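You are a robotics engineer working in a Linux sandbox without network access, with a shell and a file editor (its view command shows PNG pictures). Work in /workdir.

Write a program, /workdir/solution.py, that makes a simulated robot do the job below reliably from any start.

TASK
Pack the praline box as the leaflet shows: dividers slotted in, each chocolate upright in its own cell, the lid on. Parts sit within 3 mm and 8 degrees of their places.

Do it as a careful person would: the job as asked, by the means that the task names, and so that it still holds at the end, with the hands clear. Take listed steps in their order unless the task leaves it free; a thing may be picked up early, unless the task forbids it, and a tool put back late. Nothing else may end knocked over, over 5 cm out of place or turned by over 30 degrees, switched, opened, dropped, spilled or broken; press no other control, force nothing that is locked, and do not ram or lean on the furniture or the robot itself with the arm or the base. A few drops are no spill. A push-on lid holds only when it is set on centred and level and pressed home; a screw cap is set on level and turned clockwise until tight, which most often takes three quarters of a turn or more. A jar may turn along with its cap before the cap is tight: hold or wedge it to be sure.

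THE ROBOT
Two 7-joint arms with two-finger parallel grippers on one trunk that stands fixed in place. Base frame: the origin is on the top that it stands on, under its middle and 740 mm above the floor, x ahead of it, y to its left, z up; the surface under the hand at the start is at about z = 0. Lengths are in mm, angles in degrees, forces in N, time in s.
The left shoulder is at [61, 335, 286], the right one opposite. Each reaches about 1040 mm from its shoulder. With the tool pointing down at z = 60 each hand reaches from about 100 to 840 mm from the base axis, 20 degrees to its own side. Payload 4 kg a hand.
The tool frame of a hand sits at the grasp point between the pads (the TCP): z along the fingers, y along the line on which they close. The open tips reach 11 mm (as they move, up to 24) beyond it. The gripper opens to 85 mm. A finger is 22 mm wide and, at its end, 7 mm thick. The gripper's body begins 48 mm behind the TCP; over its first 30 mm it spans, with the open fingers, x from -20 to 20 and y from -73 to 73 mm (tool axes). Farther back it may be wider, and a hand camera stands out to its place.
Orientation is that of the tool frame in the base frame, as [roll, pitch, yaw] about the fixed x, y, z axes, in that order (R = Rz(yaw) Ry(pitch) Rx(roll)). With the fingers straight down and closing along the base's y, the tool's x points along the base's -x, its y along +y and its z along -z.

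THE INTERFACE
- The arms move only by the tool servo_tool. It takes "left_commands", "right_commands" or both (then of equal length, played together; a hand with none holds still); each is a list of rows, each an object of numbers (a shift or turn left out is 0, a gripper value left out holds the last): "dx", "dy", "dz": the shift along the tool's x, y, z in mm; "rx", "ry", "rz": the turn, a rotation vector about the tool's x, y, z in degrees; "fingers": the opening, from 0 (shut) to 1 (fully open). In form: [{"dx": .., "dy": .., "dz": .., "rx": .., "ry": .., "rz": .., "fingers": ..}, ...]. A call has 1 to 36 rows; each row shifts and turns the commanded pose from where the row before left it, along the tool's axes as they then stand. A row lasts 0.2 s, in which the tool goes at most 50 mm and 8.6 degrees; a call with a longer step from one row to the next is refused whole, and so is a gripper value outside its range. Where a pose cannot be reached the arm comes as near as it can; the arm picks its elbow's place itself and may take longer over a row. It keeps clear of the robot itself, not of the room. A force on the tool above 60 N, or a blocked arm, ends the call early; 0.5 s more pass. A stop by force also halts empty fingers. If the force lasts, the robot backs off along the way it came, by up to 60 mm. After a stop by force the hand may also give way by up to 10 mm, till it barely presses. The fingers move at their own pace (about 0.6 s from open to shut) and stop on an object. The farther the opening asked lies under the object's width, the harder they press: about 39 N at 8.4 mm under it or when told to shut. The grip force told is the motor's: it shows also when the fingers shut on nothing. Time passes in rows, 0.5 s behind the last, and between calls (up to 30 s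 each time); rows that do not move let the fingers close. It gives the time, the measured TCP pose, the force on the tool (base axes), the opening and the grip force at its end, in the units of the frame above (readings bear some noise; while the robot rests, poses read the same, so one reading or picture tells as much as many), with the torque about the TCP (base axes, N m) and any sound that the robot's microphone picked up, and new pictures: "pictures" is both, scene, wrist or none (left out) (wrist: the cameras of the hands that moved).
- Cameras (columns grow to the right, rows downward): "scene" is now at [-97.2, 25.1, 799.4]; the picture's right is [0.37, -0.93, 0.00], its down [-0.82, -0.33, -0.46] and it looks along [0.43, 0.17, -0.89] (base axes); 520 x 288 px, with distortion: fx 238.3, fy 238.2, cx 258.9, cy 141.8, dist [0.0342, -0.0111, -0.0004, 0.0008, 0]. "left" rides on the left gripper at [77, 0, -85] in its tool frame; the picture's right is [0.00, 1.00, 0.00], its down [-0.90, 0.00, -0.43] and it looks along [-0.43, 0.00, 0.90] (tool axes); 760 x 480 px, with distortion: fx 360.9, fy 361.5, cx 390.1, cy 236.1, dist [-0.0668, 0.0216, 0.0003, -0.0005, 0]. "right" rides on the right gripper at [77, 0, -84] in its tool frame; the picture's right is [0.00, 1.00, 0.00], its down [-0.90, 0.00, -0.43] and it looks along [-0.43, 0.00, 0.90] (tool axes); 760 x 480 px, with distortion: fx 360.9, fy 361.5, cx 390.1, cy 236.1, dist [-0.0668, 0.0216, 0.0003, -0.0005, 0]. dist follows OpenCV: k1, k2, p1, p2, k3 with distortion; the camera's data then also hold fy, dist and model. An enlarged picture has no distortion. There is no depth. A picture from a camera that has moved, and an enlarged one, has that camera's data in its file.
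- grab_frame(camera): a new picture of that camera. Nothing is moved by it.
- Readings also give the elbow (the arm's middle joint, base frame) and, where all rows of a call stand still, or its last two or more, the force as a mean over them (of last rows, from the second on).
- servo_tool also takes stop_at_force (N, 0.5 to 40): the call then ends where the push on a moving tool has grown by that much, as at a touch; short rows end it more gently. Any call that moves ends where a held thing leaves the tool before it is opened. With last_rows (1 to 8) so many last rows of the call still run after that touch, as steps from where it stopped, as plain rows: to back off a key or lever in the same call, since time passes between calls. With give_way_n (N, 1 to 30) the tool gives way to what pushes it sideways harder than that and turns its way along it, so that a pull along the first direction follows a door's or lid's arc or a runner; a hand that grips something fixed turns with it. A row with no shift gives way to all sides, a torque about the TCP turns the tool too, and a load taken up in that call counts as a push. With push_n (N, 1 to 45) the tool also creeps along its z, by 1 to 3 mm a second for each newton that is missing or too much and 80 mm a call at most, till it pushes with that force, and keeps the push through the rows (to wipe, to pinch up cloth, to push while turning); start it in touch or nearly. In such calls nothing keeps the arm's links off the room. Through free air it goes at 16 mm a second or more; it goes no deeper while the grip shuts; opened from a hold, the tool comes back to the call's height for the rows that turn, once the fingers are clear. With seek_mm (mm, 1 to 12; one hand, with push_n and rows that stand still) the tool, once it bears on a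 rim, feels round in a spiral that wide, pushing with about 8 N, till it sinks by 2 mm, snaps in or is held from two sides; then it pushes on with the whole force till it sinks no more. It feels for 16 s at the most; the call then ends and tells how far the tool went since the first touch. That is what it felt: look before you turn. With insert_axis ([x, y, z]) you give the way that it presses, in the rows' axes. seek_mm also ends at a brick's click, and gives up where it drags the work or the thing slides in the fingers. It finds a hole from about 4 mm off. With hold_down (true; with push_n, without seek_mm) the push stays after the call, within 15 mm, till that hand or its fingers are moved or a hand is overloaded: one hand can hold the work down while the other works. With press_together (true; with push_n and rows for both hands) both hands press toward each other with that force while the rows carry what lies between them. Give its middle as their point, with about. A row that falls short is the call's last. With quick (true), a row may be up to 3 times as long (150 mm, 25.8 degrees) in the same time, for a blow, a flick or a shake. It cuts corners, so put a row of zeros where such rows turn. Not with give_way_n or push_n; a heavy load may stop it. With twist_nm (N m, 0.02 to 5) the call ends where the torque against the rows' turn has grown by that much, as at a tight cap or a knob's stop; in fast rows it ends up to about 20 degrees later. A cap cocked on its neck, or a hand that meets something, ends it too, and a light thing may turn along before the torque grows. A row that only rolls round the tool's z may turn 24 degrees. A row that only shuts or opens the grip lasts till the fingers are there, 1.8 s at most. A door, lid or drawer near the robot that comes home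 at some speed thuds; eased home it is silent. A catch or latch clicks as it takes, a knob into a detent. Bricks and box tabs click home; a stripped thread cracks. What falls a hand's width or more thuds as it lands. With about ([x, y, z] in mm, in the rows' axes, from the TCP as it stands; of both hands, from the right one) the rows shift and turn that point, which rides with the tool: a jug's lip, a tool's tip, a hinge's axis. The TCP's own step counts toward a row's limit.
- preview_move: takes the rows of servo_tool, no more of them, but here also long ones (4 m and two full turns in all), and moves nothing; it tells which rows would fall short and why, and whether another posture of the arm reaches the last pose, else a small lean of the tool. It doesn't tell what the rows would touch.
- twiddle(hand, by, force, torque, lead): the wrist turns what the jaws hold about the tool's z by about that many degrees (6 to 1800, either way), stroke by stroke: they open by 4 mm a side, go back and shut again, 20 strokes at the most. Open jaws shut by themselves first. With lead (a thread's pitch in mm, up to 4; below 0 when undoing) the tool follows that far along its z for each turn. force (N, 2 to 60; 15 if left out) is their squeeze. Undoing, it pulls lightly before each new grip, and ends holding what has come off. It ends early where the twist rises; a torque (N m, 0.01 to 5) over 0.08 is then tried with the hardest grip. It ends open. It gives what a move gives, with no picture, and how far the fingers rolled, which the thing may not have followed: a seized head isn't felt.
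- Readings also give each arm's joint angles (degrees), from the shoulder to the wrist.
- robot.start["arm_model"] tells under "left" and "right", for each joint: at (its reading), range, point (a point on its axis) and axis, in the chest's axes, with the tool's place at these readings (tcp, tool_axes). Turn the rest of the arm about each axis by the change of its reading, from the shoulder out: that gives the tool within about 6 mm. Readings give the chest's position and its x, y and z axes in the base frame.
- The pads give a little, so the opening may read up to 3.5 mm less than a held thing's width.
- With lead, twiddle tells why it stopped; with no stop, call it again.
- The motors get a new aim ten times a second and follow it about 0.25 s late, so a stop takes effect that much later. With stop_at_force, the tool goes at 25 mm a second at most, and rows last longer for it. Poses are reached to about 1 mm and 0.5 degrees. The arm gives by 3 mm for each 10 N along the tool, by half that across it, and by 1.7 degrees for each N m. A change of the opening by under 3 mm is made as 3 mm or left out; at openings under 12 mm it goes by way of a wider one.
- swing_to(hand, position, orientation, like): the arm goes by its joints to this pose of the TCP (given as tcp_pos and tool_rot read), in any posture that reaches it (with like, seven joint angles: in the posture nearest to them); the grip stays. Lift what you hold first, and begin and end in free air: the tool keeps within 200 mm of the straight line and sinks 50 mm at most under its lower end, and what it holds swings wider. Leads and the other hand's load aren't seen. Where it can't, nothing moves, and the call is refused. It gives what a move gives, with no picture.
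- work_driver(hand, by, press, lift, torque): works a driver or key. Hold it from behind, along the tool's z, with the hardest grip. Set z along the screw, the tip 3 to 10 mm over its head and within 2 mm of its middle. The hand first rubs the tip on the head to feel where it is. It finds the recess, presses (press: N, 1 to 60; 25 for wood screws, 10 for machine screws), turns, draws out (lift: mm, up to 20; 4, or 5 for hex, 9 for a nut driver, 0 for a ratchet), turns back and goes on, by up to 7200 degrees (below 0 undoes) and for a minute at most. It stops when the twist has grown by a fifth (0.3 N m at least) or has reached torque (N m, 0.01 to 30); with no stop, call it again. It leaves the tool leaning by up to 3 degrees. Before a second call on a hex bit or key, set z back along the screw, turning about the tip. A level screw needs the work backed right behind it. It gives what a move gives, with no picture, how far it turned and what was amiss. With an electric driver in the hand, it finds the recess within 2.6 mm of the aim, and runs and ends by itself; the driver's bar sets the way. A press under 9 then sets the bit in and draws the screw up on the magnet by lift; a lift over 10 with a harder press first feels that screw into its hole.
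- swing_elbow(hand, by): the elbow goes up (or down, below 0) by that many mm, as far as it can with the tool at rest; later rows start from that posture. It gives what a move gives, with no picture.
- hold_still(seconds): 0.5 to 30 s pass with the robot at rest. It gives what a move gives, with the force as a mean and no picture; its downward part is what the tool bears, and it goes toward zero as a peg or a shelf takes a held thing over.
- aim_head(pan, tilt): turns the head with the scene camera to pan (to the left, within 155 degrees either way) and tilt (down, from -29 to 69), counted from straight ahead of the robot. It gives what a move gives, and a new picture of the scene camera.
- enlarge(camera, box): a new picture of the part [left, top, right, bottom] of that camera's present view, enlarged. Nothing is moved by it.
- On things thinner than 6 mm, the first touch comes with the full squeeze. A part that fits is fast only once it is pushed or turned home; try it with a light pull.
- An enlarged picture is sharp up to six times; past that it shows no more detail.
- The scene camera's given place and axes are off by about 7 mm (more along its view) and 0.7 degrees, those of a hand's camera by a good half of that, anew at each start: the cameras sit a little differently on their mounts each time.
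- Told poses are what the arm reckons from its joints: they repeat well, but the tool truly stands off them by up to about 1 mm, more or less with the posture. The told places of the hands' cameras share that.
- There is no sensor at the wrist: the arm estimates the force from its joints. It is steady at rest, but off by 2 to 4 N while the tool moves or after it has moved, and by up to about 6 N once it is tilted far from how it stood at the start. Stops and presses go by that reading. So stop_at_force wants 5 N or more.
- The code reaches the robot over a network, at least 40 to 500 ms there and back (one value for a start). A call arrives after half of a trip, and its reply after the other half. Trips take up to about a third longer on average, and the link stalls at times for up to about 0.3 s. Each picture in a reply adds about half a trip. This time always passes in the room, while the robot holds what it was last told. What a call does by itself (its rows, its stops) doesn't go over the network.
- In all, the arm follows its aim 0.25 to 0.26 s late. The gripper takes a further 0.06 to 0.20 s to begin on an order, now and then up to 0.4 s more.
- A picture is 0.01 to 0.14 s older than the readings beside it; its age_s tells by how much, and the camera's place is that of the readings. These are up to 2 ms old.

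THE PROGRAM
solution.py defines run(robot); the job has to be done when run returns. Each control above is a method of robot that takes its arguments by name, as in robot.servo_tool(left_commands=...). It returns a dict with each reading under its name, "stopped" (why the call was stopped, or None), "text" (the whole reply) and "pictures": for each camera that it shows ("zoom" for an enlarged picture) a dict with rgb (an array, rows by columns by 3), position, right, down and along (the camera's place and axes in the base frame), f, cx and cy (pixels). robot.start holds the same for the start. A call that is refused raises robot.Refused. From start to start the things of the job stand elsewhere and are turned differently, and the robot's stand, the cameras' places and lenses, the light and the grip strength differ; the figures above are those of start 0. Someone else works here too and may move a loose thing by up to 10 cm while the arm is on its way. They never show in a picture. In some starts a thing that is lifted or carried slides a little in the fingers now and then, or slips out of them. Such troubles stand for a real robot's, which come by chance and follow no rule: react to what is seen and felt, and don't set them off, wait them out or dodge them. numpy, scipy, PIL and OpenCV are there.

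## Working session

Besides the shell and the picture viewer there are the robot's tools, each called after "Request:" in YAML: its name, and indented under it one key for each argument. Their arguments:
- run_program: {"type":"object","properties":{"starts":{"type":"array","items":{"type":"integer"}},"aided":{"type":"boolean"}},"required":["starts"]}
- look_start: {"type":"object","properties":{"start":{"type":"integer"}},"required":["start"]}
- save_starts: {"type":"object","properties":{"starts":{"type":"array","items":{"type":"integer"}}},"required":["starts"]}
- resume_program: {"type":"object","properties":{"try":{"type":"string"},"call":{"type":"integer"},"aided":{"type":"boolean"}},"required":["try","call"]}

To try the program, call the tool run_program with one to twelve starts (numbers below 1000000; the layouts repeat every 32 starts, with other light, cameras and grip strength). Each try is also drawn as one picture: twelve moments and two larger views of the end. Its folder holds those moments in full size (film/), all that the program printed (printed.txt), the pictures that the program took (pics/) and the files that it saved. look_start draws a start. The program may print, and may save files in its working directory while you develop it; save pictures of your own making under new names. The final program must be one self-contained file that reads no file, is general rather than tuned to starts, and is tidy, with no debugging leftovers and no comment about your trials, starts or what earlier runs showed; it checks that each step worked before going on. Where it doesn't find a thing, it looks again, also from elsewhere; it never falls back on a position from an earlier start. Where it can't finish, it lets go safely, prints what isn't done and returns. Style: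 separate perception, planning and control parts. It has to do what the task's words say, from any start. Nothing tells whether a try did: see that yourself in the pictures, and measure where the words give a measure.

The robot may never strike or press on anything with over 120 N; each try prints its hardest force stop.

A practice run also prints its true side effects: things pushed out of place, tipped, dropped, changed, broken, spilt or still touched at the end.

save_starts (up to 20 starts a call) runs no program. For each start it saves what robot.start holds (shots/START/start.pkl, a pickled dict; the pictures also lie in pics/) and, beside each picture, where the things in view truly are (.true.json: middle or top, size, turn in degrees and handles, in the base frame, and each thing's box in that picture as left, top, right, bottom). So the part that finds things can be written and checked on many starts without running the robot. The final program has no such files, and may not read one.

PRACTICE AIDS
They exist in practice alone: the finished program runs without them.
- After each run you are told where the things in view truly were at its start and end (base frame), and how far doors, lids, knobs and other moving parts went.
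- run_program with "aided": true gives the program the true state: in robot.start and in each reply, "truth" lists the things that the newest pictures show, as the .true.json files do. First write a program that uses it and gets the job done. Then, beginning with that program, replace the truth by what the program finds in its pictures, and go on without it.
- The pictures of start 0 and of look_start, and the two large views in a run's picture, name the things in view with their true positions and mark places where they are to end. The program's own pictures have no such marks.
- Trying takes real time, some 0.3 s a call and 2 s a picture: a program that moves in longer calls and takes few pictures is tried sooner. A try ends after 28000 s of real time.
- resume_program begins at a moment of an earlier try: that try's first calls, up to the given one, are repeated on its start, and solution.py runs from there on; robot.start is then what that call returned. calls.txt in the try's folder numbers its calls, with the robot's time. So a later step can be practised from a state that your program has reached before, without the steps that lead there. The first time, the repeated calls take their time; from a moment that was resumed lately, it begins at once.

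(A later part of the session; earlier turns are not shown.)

```bash
cd /workdir && wc -l src/*.py && cat src/a_head.py src/b1_view.py
```

```text
  147 src/a_head.py
  164 src/b1_view.py
   48 src/b2_box.py
  278 src/b3_parts.py
   55 src/b4_sight.py
  169 src/b5_stray.py
  113 src/c_arm.py
  304 src/d_plan.py
  210 src/e_hand.py
  584 src/f_pack.py
 2072 total
"""Packs the praline box: four dividers slotted in, nine pralines centred in their cells, the lid on.

Perception fits models of the parts to the hand cameras' pictures, planning picks arm, grip and route,
and control carries the steps out, checks each in a picture and tries it again after a setback.
Lengths are in mm, angles in degrees and forces in N.
"""

import copy
from contextlib import suppress
from functools import cache
from itertools import product

import numpy as np
import cv2
from scipy.ndimage import gaussian_filter1d
from scipy.optimize import least_squares
from scipy.spatial.transform import Rotation

# ==============================================================================================================
# The parts, and geometry
# ==============================================================================================================

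UP = np.array([0.0, 0.0, 1.0])
TIP = 23.0            # fingertips beyond the TCP at small openings
FULL_OPENING = 85.0

# The box: x across, y along, heights over the table.
BOX_HALF = np.array([72.3, 78.3])
WALL = 3.0
FLOOR_Z, LINER_Z, RIM_Z = 22.0, 40.0, 50.0
PITCH = np.array([44.4, 48.4])

# Strips: x along, origin under the middle of the lower edge.
STRIP_LENGTH = {"long": 150.0, "short": 138.0}
STRIP_THICKNESS, STRIP_HEIGHT = 2.5, 18.0
BOARD_Z, GROOVE_Z = 20.0, 13.0

# The lid: axes as the box's, origin in the middle of its open side.
LID_HALF = np.array([76.0, 82.0])
LID_HEIGHT, RIBBON_WIDTH = 19.0, 16.0
LID_SEAT_Z = 34.0

# Pralines: radius and height of the circles that span their outline, origin under the cup.
TRAY_Z = 4.0
CUP = [(12.1, 0.0), (14.5, 11.5)]
DOME = [(12.6, 15.4), (10.7, 18.7), (7.5, 21.3), (3.4, 22.8)]
PROFILES = {"cherry": CUP + DOME, "foil": CUP + DOME, "white": CUP + DOME,
            "hazelnut": CUP + [(12.3, 19.4), (3.0, 22.5)], "pistachio": CUP + [(13.4, 18.0), (2.0, 22.5)]}

# The leaflet's plan: cells counted away from the robot and to its left.
CELLS = {(0, 0): "foil", (0, 1): "hazelnut", (0, -1): "hazelnut", (1, 0): "pistachio", (-1, 0): "pistachio",
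         (1, 1): "white", (-1, -1): "white", (1, -1): "cherry", (-1, 1): "cherry"}

# The jaws: their opening on the way down, and the least that a held part leaves.
JAWS = {"long": (16, 1.0), "short": (16, 1.0), "lid": (34, 10.0), **{kind: (42, 22.0) for kind in PROFILES}}
EDGE_JAWS = (30, 12.0)
PRALINE_WIDTH, PRALINE_SQUEEZE, EDGE_SQUEEZE = 27.0, 13.0, 14.0


def wrap(angle, period=360.0):
    return (angle + period / 2) % period - period / 2


def about_z(angle):
    c, s = np.cos(np.radians(angle)), np.sin(np.radians(angle))
    return np.array([[c, -s, 0.0], [s, c, 0.0], [0.0, 0.0, 1.0]])


def about_y(angle):
    c, s = np.cos(np.radians(angle)), np.sin(np.radians(angle))
    return np.array([[c, 0.0, s], [0.0, 1.0, 0.0], [-s, 0.0, c]])


def turn(vector):
    return Rotation.from_rotvec(vector, degrees=True).as_matrix()


def turn_vector(matrix):
    return Rotation.from_matrix(matrix).as_rotvec(degrees=True)


def bearing(vector):
    return float(np.degrees(np.arctan2(vector[1], vector[0])))


class Frame:
    """A place and three axes."""

    def __init__(self, origin, axes=np.eye(3)):
        self.origin = np.array(origin, float)
        self.axes = np.array(axes, float)

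    @staticmethod
    def flat(x, y, z, yaw):
        return Frame([x, y, z], about_z(yaw))

    def __matmul__(self, other):
        return Frame(self.out(other.origin), self.axes @ other.axes)

    def inverse(self):
        return Frame(-self.origin @ self.axes, self.axes.T)

    def out(self, points):
        """Points given in this frame, in the frame around it."""
        return np.asarray(points, float) @ self.axes.T + self.origin

    def into(self, points):
        return (np.asarray(points, float) - self.origin) @ self.axes

    def shifted(self, shift):
        return Frame(self.origin + shift, self.axes)

    def raised(self, height):
        return self.shifted(height * UP)

    def nudged(self, change):
        """Shifted along and turned about its own axes by six numbers."""
        return self @ Frame(change[:3], turn(change[3:]))

    def toward(self, other, share):
        rotation = turn_vector(self.axes.T @ other.axes)
        return Frame(self.origin + share * (other.origin - self.origin), self.axes @ turn(share * rotation))

    def gap(self, other):
        """Distance and angle to another frame."""
        return (np.linalg.norm(other.origin - self.origin),
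                np.linalg.norm(turn_vector(self.axes.T @ other.axes)))

    @property
    def yaw(self):
        return bearing(self.axes[:, 0])

    @property
    def lean(self):
        return float(np.degrees(np.arcsin(self.axes[2, 0])))

    @property
    def tips(self):
        return self.out([0.0, 0.0, TIP])


def tool_pose(tips, yaw, lean=0.0):
    """The tool with its fingertips at a point, its camera's side toward yaw and raised by lean."""
    axes = about_z(yaw) @ about_y(-lean) @ np.diag([1.0, -1.0, -1.0])
    return Frame(np.asarray(tips, float) - TIP * axes[:, 2], axes)


# ==============================================================================================================
# Perception
# ==============================================================================================================

def white_gains(rgb):
    """Channel gains that turn the table grey."""
    pixels = rgb.reshape(-1, 3)[::7].astype(float)
    pixels = pixels[pixels.max(axis=1) < 250]
    pixels = pixels[pixels[:, 2] >= np.percentile(pixels[:, 2], 65)]
    return np.median(pixels[:, 1:2] / np.maximum(pixels, 1), axis=0)


def colour_classes(rgb):
    """Masks of the job's colours for an array of white-balanced pixels."""
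    hsv = cv2.cvtColor(rgb.reshape(-1, 1, 3).astype(np.float32) + 4, cv2.COLOR_RGB2HSV).reshape(rgb.shape)
    hue, saturation, value = wrap(hsv[..., 0] - 150) + 150, hsv[..., 1], hsv[..., 2]
    return {
        "teal": (hue > 150) & (hue < 205) & (saturation > 0.24) & (value > 18),
        "gold": (hue > 38) & (hue < 60) & (saturation > 0.42) & (value > 40),
        "nut": (hue > 24) & (hue < 36) & (saturation > 0.45) & (value > 70),
        "brown": (hue > 6) & (hue < 27) & (saturation > 0.25) & (value > 25),
        "red": (hue > -12) & (hue <= 6) & (saturation > 0.5) & (value > 45),
        "green": (hue > 70) & (hue < 105) & (saturation > 0.3) & (value > 45),
        "cream": (hue > 25) & (hue < 65) & (saturation > 0.06) & (saturation < 0.3) & (value > 80),
    }


class View:
    """A hand camera's picture, with the mapping between its pixels and the base frame."""

    def __init__(self, picture, tool, opening, mount, gains):
        self.rgb = (picture["rgb"] * gains).astype(np.float32)
        self.focal = np.array([picture["f"], picture.get("fy", picture["f"])])
        self.centre = np.array([picture["cx"], picture["cy"]])
        self.distortion = np.array(picture.get("dist", np.zeros(5)), float)
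        axes = np.array([picture["right"], picture["down"], picture["along"]], float).T
        self.told = Frame(picture["position"], Rotation.from_matrix(axes).as_matrix())
        self.camera = self.told.nudged(mount)
        self.tool = tool
        self.free = np.ones(self.rgb.shape[:2], np.uint8)
        self.hide_fingers(opening)

    def project(self, points):
        local = self.camera.into(points)
        depth = np.maximum(local[..., 2], 1.0)
        x, y = np.clip(local[..., 0] / depth, -2, 2), np.clip(local[..., 1] / depth, -2, 2)
        k1, k2, p1, p2, k3 = self.distortion
        r2 = x * x + y * y
        limited = np.minimum(r2, 2.0)
        radial = 1 + limited * (k1 + limited * (k2 + limited * k3))
        return np.stack([x * radial + 2 * p1 * x * y + p2 * (r2 + 2 * x * x),
                         y * radial + p1 * (r2 + 2 * y * y) + 2 * p2 * x * y], -1) * self.focal + self.centre

    def hide_fingers(self, opening):
        inner, tip = opening / 2 - 0.5, 24.5 - 13 * (opening / FULL_OPENING) ** 2.4
        parts = [[(11.5, inner, tip), (11.5, inner + 9, tip), (7, inner + 17, tip - 5),
                  (11.5, inner, tip - 39), (14, inner + 18, tip - 39)],
                 [(15, inner + 6, tip - 36), (15, inner + 31, tip - 36), (14, 6, -50), (21, 75, -50)],
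                 [(14, 0, -50), (21, 75, -43), (30, 0, -70), (30, 75, -70)]]
        for part in parts:
            for side in (1, -1):
                self.hide(self.tool.out(np.vstack([np.array(part) * [flip, side, 1] for flip in (1, -1)])))

    def hide(self, corners):
        """Leave out of the picture what a convex body with these corners covers."""
        cv2.fillConvexPoly(self.free, cv2.convexHull(self.project(corners).astype(np.int32)), 0)

    def sample(self, pixels):
        """Colours at a two-dimensional array of pixels, and which of them the camera sees."""
        u, v = pixels[..., 0].astype(np.float32), pixels[..., 1].astype(np.float32)
        return (cv2.remap(self.rgb, u, v, cv2.INTER_LINEAR, borderMode=cv2.BORDER_REPLICATE),
                cv2.remap(self.free, u, v, cv2.INTER_NEAREST) > 0)

    def chart(self, frame, half_x, half_y, step):
        """The frame's plane as seen from above: its points, their colours and which are in view."""
        x, y = np.meshgrid(np.arange(-half_x, half_x + 1e-6, step), np.arange(-half_y, half_y + 1e-6, step),
                           indexing="ij")
        points = frame.out(np.stack([x, y, np.zeros_like(x)], -1))
        return (points, *self.sample(self.project(points)))

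    def table_chart(self, height, step):
        """A chart of all that the camera sees of the level plane at this height."""
        drop = self.camera.origin[2] - height
        along = self.camera.axes[:, 2]
        middle = self.camera.origin + along * drop / max(-along[2], 0.6)
        return self.chart(Frame.flat(middle[0], middle[1], height, self.tool.yaw), 0.9 * drop, 1.1 * drop, step)


class Edges:
    """Points of a model's outline, each with the way out of the part, in the model's frame."""

    def __init__(self, points, tangents, outward):
        self.points, self.tangents, self.outward = (np.array(a, float) for a in (points, tangents, outward))

    @staticmethod
    def along(lines, spacing):
        """From straight lines, each given as start, end and outward direction."""
        rows = []
        for start, end, outward in lines:
            start, span = np.array(start, float), np.subtract(end, start)
            length = np.linalg.norm(span)
            rows += [(start + share * span, span / length, outward)
                     for share in np.linspace(0, 1, int(length / spacing) + 2)]
        return Edges(*zip(*rows))


class EdgeMatch:
    """Where a picture shows a model's edges: a rise of a mix of the colour channels on the way out of the part."""

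    def __init__(self, view, frame, edges, reach, mix, plausible=None, bias=0.0):
        self.view, self.points = view, edges.points
        pixels = view.project(frame.out(edges.points))
        tangents = view.project(frame.out(edges.points + 0.5 * edges.tangents)) - pixels
        tangents /= np.linalg.norm(tangents, axis=1, keepdims=True) + 1e-9
        normals = tangents[:, ::-1] * [-1, 1]
        outward = view.project(frame.out(edges.points + 0.5 * edges.outward)) - pixels
        self.normals = normals * np.sign(np.sum(outward * normals, axis=1, keepdims=True))
        offsets = np.arange(-reach - 3, reach + 3.01, 0.5)
        lines = pixels[:, None] + self.normals[:, None] * offsets[None, :, None]
        colours = np.mean([view.sample(lines + side * tangents[:, None])[0] for side in (-1.5, -0.5, 0.5, 1.5)], axis=0)
        free = view.sample(lines)[1]
        rise = gaussian_filter1d(colours @ mix, 1.4, axis=1, order=1)
        peak = (rise >= np.roll(rise, 1, axis=1)) & (rise >= np.roll(rise, -1, axis=1))
        usable = peak & np.roll(free, 3, axis=1) & np.roll(free, -3, axis=1)
        if plausible:
            usable &= plausible(np.roll(colours, 4, axis=1), np.roll(colours, -4, axis=1))
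        score = rise * usable * (np.abs(offsets) <= reach)
        rows, best = np.arange(len(pixels)), np.clip(score.argmax(axis=1), 1, len(offsets) - 2)
        low, mid, high = (rise[rows, best + k] for k in (-1, 0, 1))
        offset = offsets[best] + 0.25 * (low - high) / np.minimum(low - 2 * mid + high, -1e-6) - bias
        self.pixels = pixels + self.normals * offset[:, None]
        self.visible = free[:, len(offsets) // 2]
        self.found = score[rows, best] > 2.0

    def misfit(self, frame):
        """Pixels by which each found edge point lies off the model at this frame."""
        error = np.sum((self.view.project(frame.out(self.points)) - self.pixels) * self.normals, axis=1)
        return error[self.found]

    def support(self, frame, tolerance=1.2):
        """The share of the visible outline that the picture bears out."""
        return np.sum(np.abs(self.misfit(frame)) < tolerance) / max(self.visible.sum(), 0.4 * len(self.visible))


REDDER, BLUE, BLUE_OVER_RED = np.array([[1.0, -0.25, -0.25], [0, 0, 1.0], [-1.0, 0, 1.0]])
LEVEL, LEVEL_AT_ANY_HEIGHT, UNROLLED, FREE = (0, 1, 5), (0, 1, 2, 5), (0, 1, 2, 4, 5), (0, 1, 2, 3, 4, 5)


def fit_frame(frame, match_at, reaches, freedoms=LEVEL, stiffness=0.02):
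    """Move a frame along the given freedoms till its model's edges lie on the picture's; also gives the support."""
    basis = np.eye(6)[list(freedoms)]
    for reach in reaches:
        matches = match_at(frame, reach)

        def misfit(change):
            moved = frame.nudged(change @ basis)
            return np.concatenate([match.misfit(moved) for match in matches] + [stiffness * change])

        change = least_squares(misfit, np.zeros(len(basis)), loss="soft_l1" if reach > 3 else "cauchy",
                               f_scale=0.5, max_nfev=25).x
        frame = frame.nudged(change @ basis)
    return frame, min(match.support(frame) for match in matches)
```

```bash
cd /workdir && cat src/c_arm.py src/d_plan.py
```

```text
# ==============================================================================================================
# Planning
# ==============================================================================================================

UPPER_ARM, FOREARM, WRIST_TO_TCP = 420.8, 314.3, 309.5
COLUMN_RADIUS = 52.0
HAND_SPHERES = np.array([
    [0, 45, -62, 28], [0, -45, -62, 28], [0, 0, -100, 48], [-35, 0, -95, 28],
    [72, 20, -100, 26], [72, -20, -100, 26], [0, 0, -165, 48], [0, 0, -235, 48], [0, 0, -310, 50]], float)


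def distance_to_segment(points, start, end):
    along = end - start
    share = np.clip((points - start) @ along / (along @ along), 0, 1)
    return np.linalg.norm(points - start - share[:, None] * along, axis=1)


class ArmModel:
    """One arm with its elbow straight up: joint angles, reach and clearance for a tool pose."""

    def __init__(self, start, side):
        chest = Frame(start["chest position"], np.array(start["chest axes"]).T)
        feet = {name: chest.out(arm["point"][0]) * [1, 1, 0] for name, arm in start["arm_model"].items()}
        self.sign = 1.0 if side == "left" else -1.0
        self.shoulder = feet[side] + chest.origin[2] * UP
        self.columns = [(foot, foot + 330 * UP, COLUMN_RADIUS + 8) for foot in feet.values()]
        self.columns += [(foot + 350 * UP, foot + 520 * UP, 85.0) for name, foot in feet.items() if name != side]
        self.columns.append((np.array([-35.0, 0, 0]), np.array([-35.0, 0, 800]), 35.0))
        self.keep_out = None
        self.load = np.zeros((0, 4))
        self.missed = []

    def wrist(self, pose):
        """Azimuth and radius of the wrist about the shoulder, and its height over it."""
        offset = pose.out([0, 0, -WRIST_TO_TCP]) - self.shoulder
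        return bearing(offset), np.hypot(offset[0], offset[1]), offset[2]

    def joints(self, pose):
        azimuth, radius, height = self.wrist(pose)
        cosine = (radius ** 2 + height ** 2 - UPPER_ARM ** 2 - FOREARM ** 2) / (2 * UPPER_ARM * FOREARM)
        bend = np.arccos(np.clip(cosine, -1, 1))
        lift = np.arctan2(radius, height) - np.arctan2(FOREARM * np.sin(bend), UPPER_ARM + FOREARM * np.cos(bend))
        bend, lift = np.degrees([bend, lift])
        hand = (about_z(azimuth) @ about_y(lift + bend)).T @ pose.axes @ about_z(180)
        twist, roll = self.sign * bearing(hand[:, 2]), self.sign * bearing([-hand[2, 0], hand[2, 1]])
        nod = np.degrees(np.arccos(np.clip(hand[2, 2], -1, 1)))
        if nod < 12:
            twist, roll = 0.0, wrap(twist + roll)
        return np.array([-self.sign * azimuth, lift, 0.0, bend, twist, nod, roll])

    def clearance(self, pose, joints):
        """Least gap from the hand and its load to the robot's columns, its own upper arm and the keep-out."""
        spheres = np.vstack([HAND_SPHERES, self.load])
        centres, radii = pose.out(spheres[:, :3]), spheres[:, 3]
        elbow = self.shoulder + about_z(-self.sign * joints[0]) @ about_y(joints[1]) @ (UPPER_ARM * UP)
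        gaps = [distance_to_segment(centres, start, end) - radii - radius
                for start, end, radius in self.columns + [(self.shoulder, elbow, COLUMN_RADIUS)]]
        if self.keep_out is not None:
            gaps.append(self.keep_out(centres) - radii)
        return min(np.min(gap) for gap in gaps)

    def strain(self, pose):
        """0 for an easy pose, growing toward the limits; 1 or more counts as out of reach."""
        joints = self.joints(pose)
        nearness = [(abs(joints[0]) - 120) / 40, (joints[3] - 132) / 11.5, (42 - joints[3]) / 24,
                    (abs(joints[4]) - 60) / 50, min((24 - joints[5]) / 19, 0.88), (joints[5] - 100) / 13,
                    (abs(joints[6]) - 148) / 20, (20 - self.clearance(pose, joints)) / 20]
        return max(0.0, *nearness) ** 2

    def setbacks_near(self, pose):
        """A cost for being like poses that have not worked out, whatever their height."""
        gaps = [pose.gap(other.raised(pose.origin[2] - other.origin[2])) for other in self.missed]
        return sum(np.exp(-(distance / 20) ** 2 - (angle / 6) ** 2) + 0.5 * (distance < 90 and angle < 14)
                   for distance, angle in gaps)

    def arc(self, start, goal, bulge):
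        """Poses round the shoulder from start to goal that keep the last joint off its stop."""
        def polar(pose):
            azimuth, radius, _ = self.wrist(pose)
            joints = self.joints(pose)
            roll = -self.sign * (joints[6] + joints[4] * np.cos(np.radians(joints[5])))
            return np.array([azimuth, radius, pose.tips[2], roll + wrap(pose.yaw - azimuth - roll), pose.lean])

        first, last = polar(start), polar(goal)
        change = last - first
        length = np.linalg.norm([np.radians(change[0]) * (max(first[1], last[1]) + abs(bulge)),
                                 abs(change[1]) + np.pi * abs(bulge), change[2]])
        count = int(max(length / 42, np.hypot(change[0] + change[3], change[4]) / 7.5, abs(change[3]) / 9)) + 1
        poses = []
        for share in np.arange(1, count) / count:
            azimuth, radius, height, yaw, lean = first + share * change
            radius += bulge * np.sin(np.pi * share)
            pose = tool_pose([0, 0, height], azimuth + yaw, lean)
            shift = self.shoulder + about_z(azimuth)[:, 0] * radius - pose.out([0, 0, -WRIST_TO_TCP])
            poses.append(pose.shifted(shift * [1, 1, 0]))
        return poses + [goal]

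    def route(self, start, goal, cruise):
        """Up to the cruising height of the fingertips, across on the easiest arc, and down to the goal."""
        best = None
        for extra in (0, 120, 260):
            ends = [pose.raised(max(0.0, cruise + extra - pose.tips[2])) for pose in (start, goal)]
            allowed = max(0.7, *(self.strain(pose) + 0.02 for pose in ends))
            for bulge in (0, 50, -50, 110, -110):
                poses = self.arc(*ends, bulge)
                worst = max(self.strain(pose) for pose in poses)
                if best is None or worst < best[0]:
                    best = (worst, [ends[0]] + poses + [goal])
                if worst <= min(allowed, 1.0):
                    return best[1]
        return best[1]


CAMERA_IN_TOOL = np.array([77.0, 0.0, -85.0])
CLEAR_SIGHT = np.array([-0.276, 0.0, 0.961])   # from the camera, just past the fingertips
PRALINE_GRIP, PINCH_HEIGHT = 7.0, 20.0         # fingertips over a praline's foot
DIAGONALS = (42, -42)                          # tool yaws that close along a cell's diagonals
LEANS = (0, 5, -5, 10, -10, 15, -15, 20, -20, 25, 30, 35, 40)


def leaflet_keep_out(box):
    """Distance to the space behind the box in which the leaflet leans back."""
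    def distance(points):
        ahead, aside, height = points[:, 0] - box.origin[0], np.abs(points[:, 1] - box.origin[1]), points[:, 2]
        foot = 125 + 0.3 * np.maximum(aside - 200, 0)
        return np.maximum.reduce([0.95 * (foot - ahead) + 0.31 * height, height - 275, aside - 345])

    return distance


def viewing_pose(point, distance, yaw, lean):
    pose = tool_pose([0, 0, 0], yaw, lean)
    return pose.shifted(point - pose.out(CAMERA_IN_TOOL + distance * CLEAR_SIGHT))


def easiest_view(model, point, distance, yaws):
    poses = [viewing_pose(point, distance, yaw, lean) for yaw in yaws for lean in (14, 7, 0, -8, -16, 22)]
    return min(poses, key=lambda pose: model.strain(pose) + 0.004 * abs(pose.lean - 14))


def views_of(point, eye):
    """Tool poses with the camera at this offset from a point and the point in plain view, each with a cost."""
    options = []
    for yaw in range(0, 360, 30):
        ahead, _, height = eye @ about_z(yaw)
        for change in (0, -5, 6, -10):
            pose = tool_pose([0, 0, 0], yaw, 14 - np.degrees(np.arctan2(ahead, height)) + change)
            options.append((pose.shifted(point + eye - pose.out(CAMERA_IN_TOOL)),
                            0.02 * abs(change) + 0.004 * abs(pose.lean - 10)))
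    return options


def eyes_all_round():
    return [230 * UP] + [about_z(yaw) @ [110, 0, 210] for yaw in range(0, 360, 60)]


def calibration_poses(model, box):
    """Views of the box from all round, near and far, in the middle and at the sides of the picture."""
    middle = box.out(RIM_Z * UP)
    azimuth = bearing(middle - model.shoulder)
    return [easiest_view(model, middle + about_z(azimuth + yaw)[:, 1] * aside, distance, [azimuth + yaw])
            for yaw, distance, aside in ((-95, 175, 0), (-40, 260, 90), (-10, 260, -110), (10, 175, 0),
                                         (40, 260, 110), (95, 175, 0))]


def lookouts(model, low):
    """Poses from which this arm's half of the table is searched."""
    if low:
        spots = [(x, y, 180) for y in (90, 290, 490, 690) for x in (120, 250, 380)]
    else:
        spots = [(340, 190, 310), (170, 190, 310), (170, 550, 310), (340, 550, 310)]
    poses = [min((tool_pose([x, model.sign * y, z], yaw, lean) for yaw in (0, 45, -45, 90, -90) for lean in (13, 0)),
                 key=lambda pose: model.strain(pose) + 0.002 * abs(pose.yaw) + 0.01 * (13 - pose.lean))
             for x, y, z in spots]
    return [pose for pose in poses if model.strain(pose) < 0.9]


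def parking_pose(model):
    return tool_pose([200, model.sign * 660, 320], model.sign * 60)


def corner_drop(lean):
    """How far a leaning pad's corner lies under the middle of its tip."""
    return 11 * abs(np.sin(np.radians(lean)))


def strip_grips(kind):
    """Tool poses in a standing strip's frame, each with a cost; a short strip's keep clear of the long strips."""
    depth = BOARD_Z + 1.8 - GROOVE_Z
    return [(tool_pose([offset, 0, depth + corner_drop(lean)], 0, lean),
             0.012 * abs(lean - 4) + 0.012 * abs(offset) + 0.3 * (offset < 0))
            for lean in LEANS for offset in ((0, 15, -15, 30, -30, 40, -40, 49, -49) if kind == "long" else (0, 44, -44))]


def edge_grips(strip):
    """Tool poses in a fallen strip's frame that take it by its long edges from its upper side, each with a cost."""
    roll = 90 * np.sign(strip.axes[2, 1])
    return [(Frame([offset, 0, STRIP_HEIGHT / 2], turn([-roll, 0, 0])) @ tool_pose(corner_drop(lean) * UP, yaw, lean),
             0.01 * abs(offset) + 0.025 * abs(lean))
            for offset in (0, 42, -42, 52, -52) for yaw in (0, 180) for lean in (0, 10, -10, 18, -18)]


def praline_grips():
    return [(tool_pose([0, 0, PRALINE_GRIP + corner_drop(lean)], 0, lean), 0.02 * abs(lean)) for lean in LEANS]


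def pinches(cell, yaw):
    """Tool poses in the box's frame that take a praline's cap along one of its cell's diagonals, each with a cost."""
    return [(cell_frame(cell) @ tool_pose([0, 0, PINCH_HEIGHT + 0.3 * corner_drop(lean)], yaw + flip, lean), 0.05 * abs(lean))
            for flip in (0, 180) for lean in (0, 5, -5, 10, -10)]


def lid_grips():
    return [(tool_pose([0, 0, LID_HEIGHT + 2.5 + corner_drop(lean)], 90, lean), 0.02 * abs(lean - 4))
            for lean in LEANS if abs(lean) <= 20]


def load_spheres(kind):
    """Spheres about the parts of a held thing that stand out from the hand, in its own frame."""
    if kind == "lid":
        return np.array([[x * 55, y * 60, 10, 30] for x in (-1, 1) for y in (-1, 1)], float)
    if kind in STRIP_LENGTH:
        return np.array([[x, 0, 9, 10] for x in (-68, -40, 40, 68)], float)
    return np.zeros((0, 4))


def slot_frame(kind, sign):
    """A seated strip's frame in the box's."""
    if kind == "long":
        return Frame.flat(sign * PITCH[0] / 2, 0, FLOOR_Z, 90)
    return Frame.flat(0, sign * PITCH[1] / 2, FLOOR_Z, 0)


def strip_over(kind, along, aside, height, dip=0.0):
    """A strip's frame in its slot's, given by the lower corner of its end on the camera's side, which may dip."""
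    corner = Frame([STRIP_LENGTH[kind] / 2, 0, 0])
    return corner @ Frame([along, aside, height - FLOOR_Z], about_y(dip)) @ corner.inverse()


def cell_frame(cell):
    return Frame([*(PITCH * cell), FLOOR_Z])


def cell_goals(cell):
    """A praline's frames in the box's with which the fingers, once opened, stay inside the walls."""
    outline = np.array([[x * half, y * reach, 0] for half, reach in ((11, 23), (4, 31)) for x in (-1, 1) for y in (-1, 1)])
    goals = [cell_frame(cell).nudged([0, 0, 0, 0, 0, yaw]) for yaw in (0, 25, 42, 65, 90, 115, 138, 155)]
    goals = [goal for goal in goals if np.all(np.abs(goal.out(outline)[:, :2]) < BOX_HALF - WALL - 1)]
    return turns(goals)


def turns(frames, step=180):
    """The frames, turned by every multiple of the step."""
    return [frame.nudged([0, 0, 0, 0, 0, yaw]) for frame in frames for yaw in range(0, 360, step)]


def way_out(pose):
    """The steepest direction in which the open fingers leave what stands between them."""
    way = UP - pose.axes[2, 1] * pose.axes[:, 1]
    return way / np.linalg.norm(way)


@cache
def finger_points(opening, closed):
    """Points on the fingers and their links, and on their tips' way as they close, in the tool's frame."""
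    section = [(out, max(0.0, 0.75 * (out - 7.5))) for out in np.arange(15.5, (closed - opening) / 2 - 1, -2.0)]
    section += [(0, 9), (0, 20), (8, 20), (16, 13), (16, 20), (0, 35), (18, 35)]
    return np.array([[x, side * (opening / 2 + out), TIP - back]
                     for x in np.linspace(-11, 11, 11) for out, back in section for side in (1, -1)])


class Obstacles:
    """Blocks that the fingers keep clear of: the table, the box, and parts given by kind and frame."""

    def __init__(self, box, parts):
        self.blocks = [(Frame([0, 0, -50]), [2000, 2000, 49]), (box, [*BOX_HALF, FLOOR_Z - 1])]
        for axis, sign in product((0, 1), (1, -1)):
            normal = np.eye(3)[axis]
            half = np.append(BOX_HALF, RIM_Z) * (1 - normal) + 3.5 * normal
            self.blocks.append((box @ Frame(sign * (BOX_HALF[axis] - 3.5) * normal), half))
        for kind, frame in parts:
            half = ([STRIP_LENGTH[kind] / 2, STRIP_THICKNESS / 2, STRIP_HEIGHT - 1] if kind in STRIP_LENGTH
                    else [*LID_HALF, LID_HEIGHT - 2] if kind == "lid" else [13.5, 13.5, 23])
            self.blocks.append((frame, half))

    def gap(self, points):
        return min(np.linalg.norm(np.maximum(np.abs(frame.into(points)) - half, 0), axis=1).min()
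                   for frame, half in self.blocks)

    def cost(self, pose, jaws):
        """The cost of going down to this pose: more for narrow gaps and low places, infinite where it cannot be."""
        if pose.axes[2, 2] > -np.cos(np.radians(52)):
            return np.inf
        points = pose.out(finger_points(*jaws))
        gap = self.gap(np.vstack([points + back * way_out(pose) for back in (0, 12, 24)]))
        return max(0.0, 1 - gap / 5) + 0.03 * max(0.0, BOARD_Z - pose.tips[2]) if gap > 0.3 else np.inf


class Transfer:
    """A way to carry a part: the arm, the tool's pose in the part's frame, and the part's goal."""

    def __init__(self, side, part, grip, goal, cost):
        self.side, self.part, self.grip, self.goal, self.cost = side, part, grip, goal, cost


class Handover:
    """One arm's transfer of a strip to a meeting, and the other's from there."""

    def __init__(self, give, take, meeting, cost):
        self.give, self.take, self.meeting, self.cost = give, take, meeting, cost


class Slide:
    """A way to move a strip with the shut fingers pressed on it: the arm, the tool's pose, and the shift."""

    def __init__(self, side, pose, shift, cost):
        self.side, self.pose, self.shift, self.cost = side, pose, shift, cost


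def effort(model, pose):
    """The cost of going down to this pose; infinite where the arm cannot."""
    strain = max(model.strain(pose), model.strain(pose.raised(50)))
    return strain + model.setbacks_near(pose) if strain < 1 else np.inf


def cheapest(options):
    return min((option for option in options if np.isfinite(option.cost)), key=lambda option: option.cost, default=None)


def plan_transfer(models, side_costs, parts, grips, goals, box, hindrance):
    """The cheapest transfer of one of the parts to one of the goals in the box's frame, or None."""
    options = []
    for grip, grip_cost in grips:
        hindered = [(hindrance(part, part @ grip), part) for part in parts]
        for side, model in models.items():
            pick, part = min(((cost + effort(model, part @ grip), part) for cost, part in hindered), key=lambda pair: pair[0])
            if np.isfinite(pick):
                options += [Transfer(side, part, grip, goal,
                                     side_costs[side] + grip_cost + pick + effort(model, box @ goal @ grip))
                            for goal in goals]
    return cheapest(options)


def hands_gap(first, second):
    """The least gap between two hands at these poses, with their fingers a little open."""
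    fingers = finger_points(26, 26)[::7]
    spheres = np.vstack([HAND_SPHERES, np.c_[fingers, np.full(len(fingers), 4.0)]])
    distances = np.linalg.norm(first.out(spheres[:, :3])[:, None] - second.out(spheres[:, :3]), axis=2)
    return np.min(distances - spheres[:, 3] - spheres[:, 3:])


def meetings(taker):
    """A strip's frames between the arms, with its top edge tilted toward the arm that is to take it."""
    return turns([Frame([x, y, 170], about_z(yaw) @ turn([-45 * taker.sign, 0, 0]))
                  for x in (330, 400) for y in (-110, 0, 110) for yaw in (0, 30, -30)])


def plan_handover(models, strip, kind, slots, box, obstacles):
    """The cheapest handover that brings a flat strip to one of the slots, or None."""
    pairs = []
    for (giver, taker), part in product((("left", "right"), ("right", "left")), turns([strip])):
        picks = [Transfer(giver, part, grip, None, cost + effort(models[giver], part @ grip)
                          + obstacles.cost(part @ grip, EDGE_JAWS)) for grip, cost in edge_grips(part)]
        drops = [Transfer(taker, None, grip, slot, cost + effort(models[taker], box @ slot @ grip))
                 for grip, cost in strip_grips(kind) for slot in slots]
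        pairs += [pair for pair in product(picks, drops) if np.isfinite(pair[0].cost + pair[1].cost)]
    options = []
    for give, take in sorted(pairs, key=lambda pair: pair[0].cost + pair[1].cost):
        if hands_gap(give.grip, take.grip) > 4:
            for meeting in meetings(models[take.side]):
                poses = [(models[transfer.side], meeting @ transfer.grip) for transfer in (give, take)]
                if all(pose.axes[2, 2] < 0 for _, pose in poses):
                    cost = give.cost + take.cost + sum(effort(model, pose) + 0.005 * abs(pose.yaw) for model, pose in poses)
                    options.append(Handover(give, take, meeting, cost))
        if len(options) > 700:
            break
    return cheapest(options)


def trouble_to_take(models, strip, kind, obstacles):
    """The least cost at which a hand gets at a strip, by its faces or by its edges."""
    grips = [(part @ grip, cost, JAWS[kind]) for part in turns([strip]) for grip, cost in strip_grips(kind)]
    grips += [(strip @ grip, cost, EDGE_JAWS) for grip, cost in edge_grips(strip)]
    costs = [(cost + obstacles.cost(pose, jaws), pose) for pose, cost, jaws in grips]
    return min((cost + effort(model, pose) for cost, pose in costs if np.isfinite(cost) for model in models.values()),
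               default=np.inf)


def plan_slide(models, side_costs, strip, kind, obstacles):
    """The cheapest slide after which a hemmed-in strip is clearly easier to take, or None."""
    before = trouble_to_take(models, strip, kind, obstacles)
    if before < 1.0:
        return None
    level = Frame.flat(*strip.out(STRIP_HEIGHT / 2 * UP), strip.yaw)
    body = strip.out([[x * (STRIP_LENGTH[kind] / 2 - 3), 0, z] for x in np.linspace(-1, 1, 61) for z in (3, 15)]) + 2 * UP
    presses = [(level @ tool_pose([0, aside, 2 + corner_drop(lean)], yaw, lean), 0.04 * abs(aside) + 0.03 * abs(lean))
               for aside in (0, 4, -4, 8, -8) for yaw in (0, 90, 180, 270) for lean in (0, 10, -10, 20, -20)]
    options = []
    for sign, step in product((1, -1), ([0, 14, 0], [0, 26, 0], [50, 0, 0], [70, 0, 0])):
        shift = sign * level.axes @ step
        if obstacles.gap(np.vstack([body + share * shift for share in np.linspace(0.2, 1, 13)])) == 0:
            continue
        after = trouble_to_take(models, strip.shifted(shift), kind, obstacles)
        for pose, cost in presses if after < before - 0.4 else []:
            poses = [pose.shifted(share * shift) for share in (0, 0.5, 1)]
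            cost += 2 * after + 0.004 * max(step) + max(obstacles.cost(there, (0, 0)) for there in poses)
            options += [Slide(side, pose, shift, cost + side_costs[side] + max(effort(model, there) for there in poses))
                        for side, model in models.items() if np.isfinite(cost)]
    return cheapest(options)


def lid_shift(lid, place):
    """The shift that takes the lid out of the fingers' way at a place beside it, or None if there is no need."""
    local = lid.into(place)[:2]
    beyond = np.append(local - np.clip(local, -LID_HALF, LID_HALF), 0)
    gap = np.linalg.norm(beyond)
    return -(28 - gap) / gap * (lid.axes @ beyond) * [1, 1, 0] if 0 < gap < 22 else None
```

```bash
cd /workdir && cat src/e_hand.py
```

```text
# ==============================================================================================================
# Control
# ==============================================================================================================

class Setback(Exception):
    """A step did not work out; it can be tried again."""


class Slipped(Setback):
    """The part has left the fingers."""


class Missing(Setback):
    """The part is not found standing where it was looked for."""


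class Hindered(Setback):
    """The open fingers have met something on their way down to a place."""

    def __init__(self, place):
        super().__init__("the fingers met something")
        self.place = place


TROUBLES = (Setback, ValueError, cv2.error)   # the last two come from pictures that no fit makes sense of


class Link:
    """The robot and its latest readings."""

    def __init__(self, robot):
        self.robot = robot
        self.readings = robot.start

    def call(self, name, **arguments):
        try:
            reply = getattr(self.robot, name)(**arguments)
        except self.robot.Refused as refusal:
            raise Setback(f"the robot refused: {refusal}") from refusal
        DBG.called(name, reply)  # DBG
        self.readings = {**self.readings, **reply}
        return reply


class Hand:
    """Moves one arm and keeps track of the pose that it was last told."""

    def __init__(self, link, side, start):
        self.link, self.side = link, side
        self.model = ArmModel(start, side)
        self.aim = self.pose
        self.mount = np.zeros(6)
        self.gains = None
        self.hold = self.source = None
        self.least_width = self.full_squeeze = 0.0

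    def read(self, name):
        return np.array(self.link.readings[f"{self.side}_{name}"], float)

    @property
    def pose(self):
        return Frame(self.read("tcp_pos"), Rotation.from_euler("xyz", self.read("tool_rot"), degrees=True).as_matrix())

    @property
    def width(self):
        return float(self.read("grip_width"))

    def feels_part(self):
        return self.width > self.least_width and self.read("grasp_force") > 2

    def rows_through(self, poses, step=48.0, angle=8.3):
        rows, here = [], self.aim
        for goal in poses:
            distance, rotation = here.gap(goal)
            if distance < 0.01 and rotation < 0.01 and len(poses) > 1:
                continue
            start, count = here, int(max(distance / step, rotation / angle) - 1e-6) + 1
            for index in range(count):
                there = start.toward(goal, (index + 1) / count)
                change = [*here.into(there.origin), *turn_vector(here.axes.T @ there.axes)]
                rows.append((dict(zip(("dx", "dy", "dz", "rx", "ry", "rz"), map(float, change))), there))
                here = there
        return rows

    def play(self, commands, **options):
        reply = self.link.call("servo_tool", **{f"{self.side}_commands": commands}, **options)
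        if self.hold is not None and (not self.feels_part() or "left the tool" in (reply["stopped"] or "")):
            self.aim = self.pose
            self.drop_load()
            DBG.say("SLIP", self.pose.tips, self.width, self.read("grasp_force"), reply["stopped"], len(commands))  # DBG
            raise Slipped("it slipped out of the fingers")
        return reply

    def is_at(self, goal):
        distance, rotation = goal.gap(self.pose)
        return distance < 1.5 and rotation < 1.0

    def follow(self, poses, step=48.0, opening=None):
        """Go through the poses; false if the hand was stopped or fell short."""
        rows = self.rows_through(poses, step)
        for first in range(0, len(rows), 36):
            batch = rows[first:first + 36]
            commands, goal = [row for row, _ in batch], batch[-1][1]
            if opening is not None:
                commands[0]["fingers"] = opening / FULL_OPENING
            reply = self.play(commands)
            if not reply["stopped"] and not self.is_at(goal):
                DBG.say("lag", self.side, goal.gap(self.pose), [k for k in reply if "reach" in k])  # DBG
                reply = self.play([{"dx": 0.0}] * 3)
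            if reply["stopped"] or goal.gap(self.pose)[0] > 5.5 or goal.gap(self.pose)[1] > 2.5:
                DBG.say("SHORT", self.side, goal.gap(self.pose), reply["stopped"], self.read("joint angles"), self.model.joints(goal))  # DBG
                self.aim = self.pose
                self.model.missed.append(goal)
                return False
            self.aim = goal.toward(self.pose, 0.1)
        return True

    def feel(self, goal, force=6.0, step=2.0):
        """Go straight toward the goal till something resists; true if it did."""
        start = self.aim
        line = goal.origin - start.origin
        step = max(step, np.linalg.norm(line) / 35)
        reply = self.play([row for row, _ in self.rows_through([goal], step)], stop_at_force=force)
        share = (self.pose.origin - start.origin) @ line / (line @ line)
        self.aim = start.toward(goal, share) if reply["stopped"] else goal
        if self.aim.gap(self.pose)[0] > 4:
            self.aim = self.pose
        return bool(reply["stopped"])

    def move(self, goal, **options):
        return self.follow([goal], **options)

    def fingers(self, opening):
        self.play([{"fingers": min(opening / FULL_OPENING, 1.0)}])

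    def gauge_grip(self):
        """Learn the gripper's strength by shutting it on nothing."""
        self.fingers(0)
        self.full_squeeze = float(self.read("grasp_force"))

    def opening_for(self, width, force):
        """The opening to ask so that a thing of this width is squeezed with about this force."""
        return width - 8.4 * force / max(self.full_squeeze, force)

    def grip(self, part, opening, least_width, spheres):
        """Close the fingers on a part that has this frame."""
        self.fingers(opening)
        self.least_width = least_width
        if not self.feels_part():
            self.model.missed.append(self.aim)
            raise Setback("the fingers closed on nothing")
        self.hold, self.source = self.pose.inverse() @ part, self.aim
        self.model.load = np.c_[self.hold.out(spheres[:, :3]), spheres[:, 3]]

    def drop_load(self):
        self.hold, self.model.load = None, np.zeros((0, 4))

    def release(self, opening):
        self.drop_load()
        self.fingers(opening)

    def carrying(self, part):
        """The tool's pose that puts the held part at this frame."""
        return part @ self.hold.inverse()

    @property
    def part(self):
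        return self.pose @ self.hold

    def rise(self, height, **options):
        """Go straight up till the fingertips are at least this high."""
        return self.move(self.aim.raised(max(0.0, height - self.aim.tips[2])), **options)

    def back_off(self, distance):
        return self.move(self.aim.nudged([0, 0, -distance, 0, 0, 0]), step=12)

    def swing(self, goal):
        """Go by the joints into the elbow-up posture at this pose."""
        try:
            self.link.call("swing_to", hand=self.side, position=goal.origin.tolist(),
                           orientation=Rotation.from_matrix(goal.axes).as_euler("xyz", degrees=True).tolist(),
                           like=self.model.joints(goal).tolist())
        except Setback:
            return False
        self.aim = self.pose
        return self.aim.gap(goal)[0] < 10

    def raise_elbow(self):
        if abs(self.read("joint angles")[2]) > 35:
            self.link.call("swing_elbow", hand=self.side, by=400)
            self.aim = self.pose

    def travel(self, goal, cruise=80.0, opening=None):
        """Go up, across and down to the goal; false if the hand could not get there."""
        self.raise_elbow()
        if self.follow(self.model.route(self.aim, goal, cruise), opening=opening):
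            return True
        if self.aim.gap(goal)[0] < 10 and self.move(goal):
            return True
        self.rise(200)
        return self.swing(goal.raised(max(0.0, 200 - goal.tips[2]))) and self.move(goal, opening=opening)

    def look(self):
        picture = self.link.call("grab_frame", camera=self.side)["pictures"][self.side]
        if self.gains is None:
            self.gains = white_gains(picture["rgb"])
        DBG.looked(self, picture)  # DBG
        return View(picture, self.pose, self.width, self.mount, self.gains)
```

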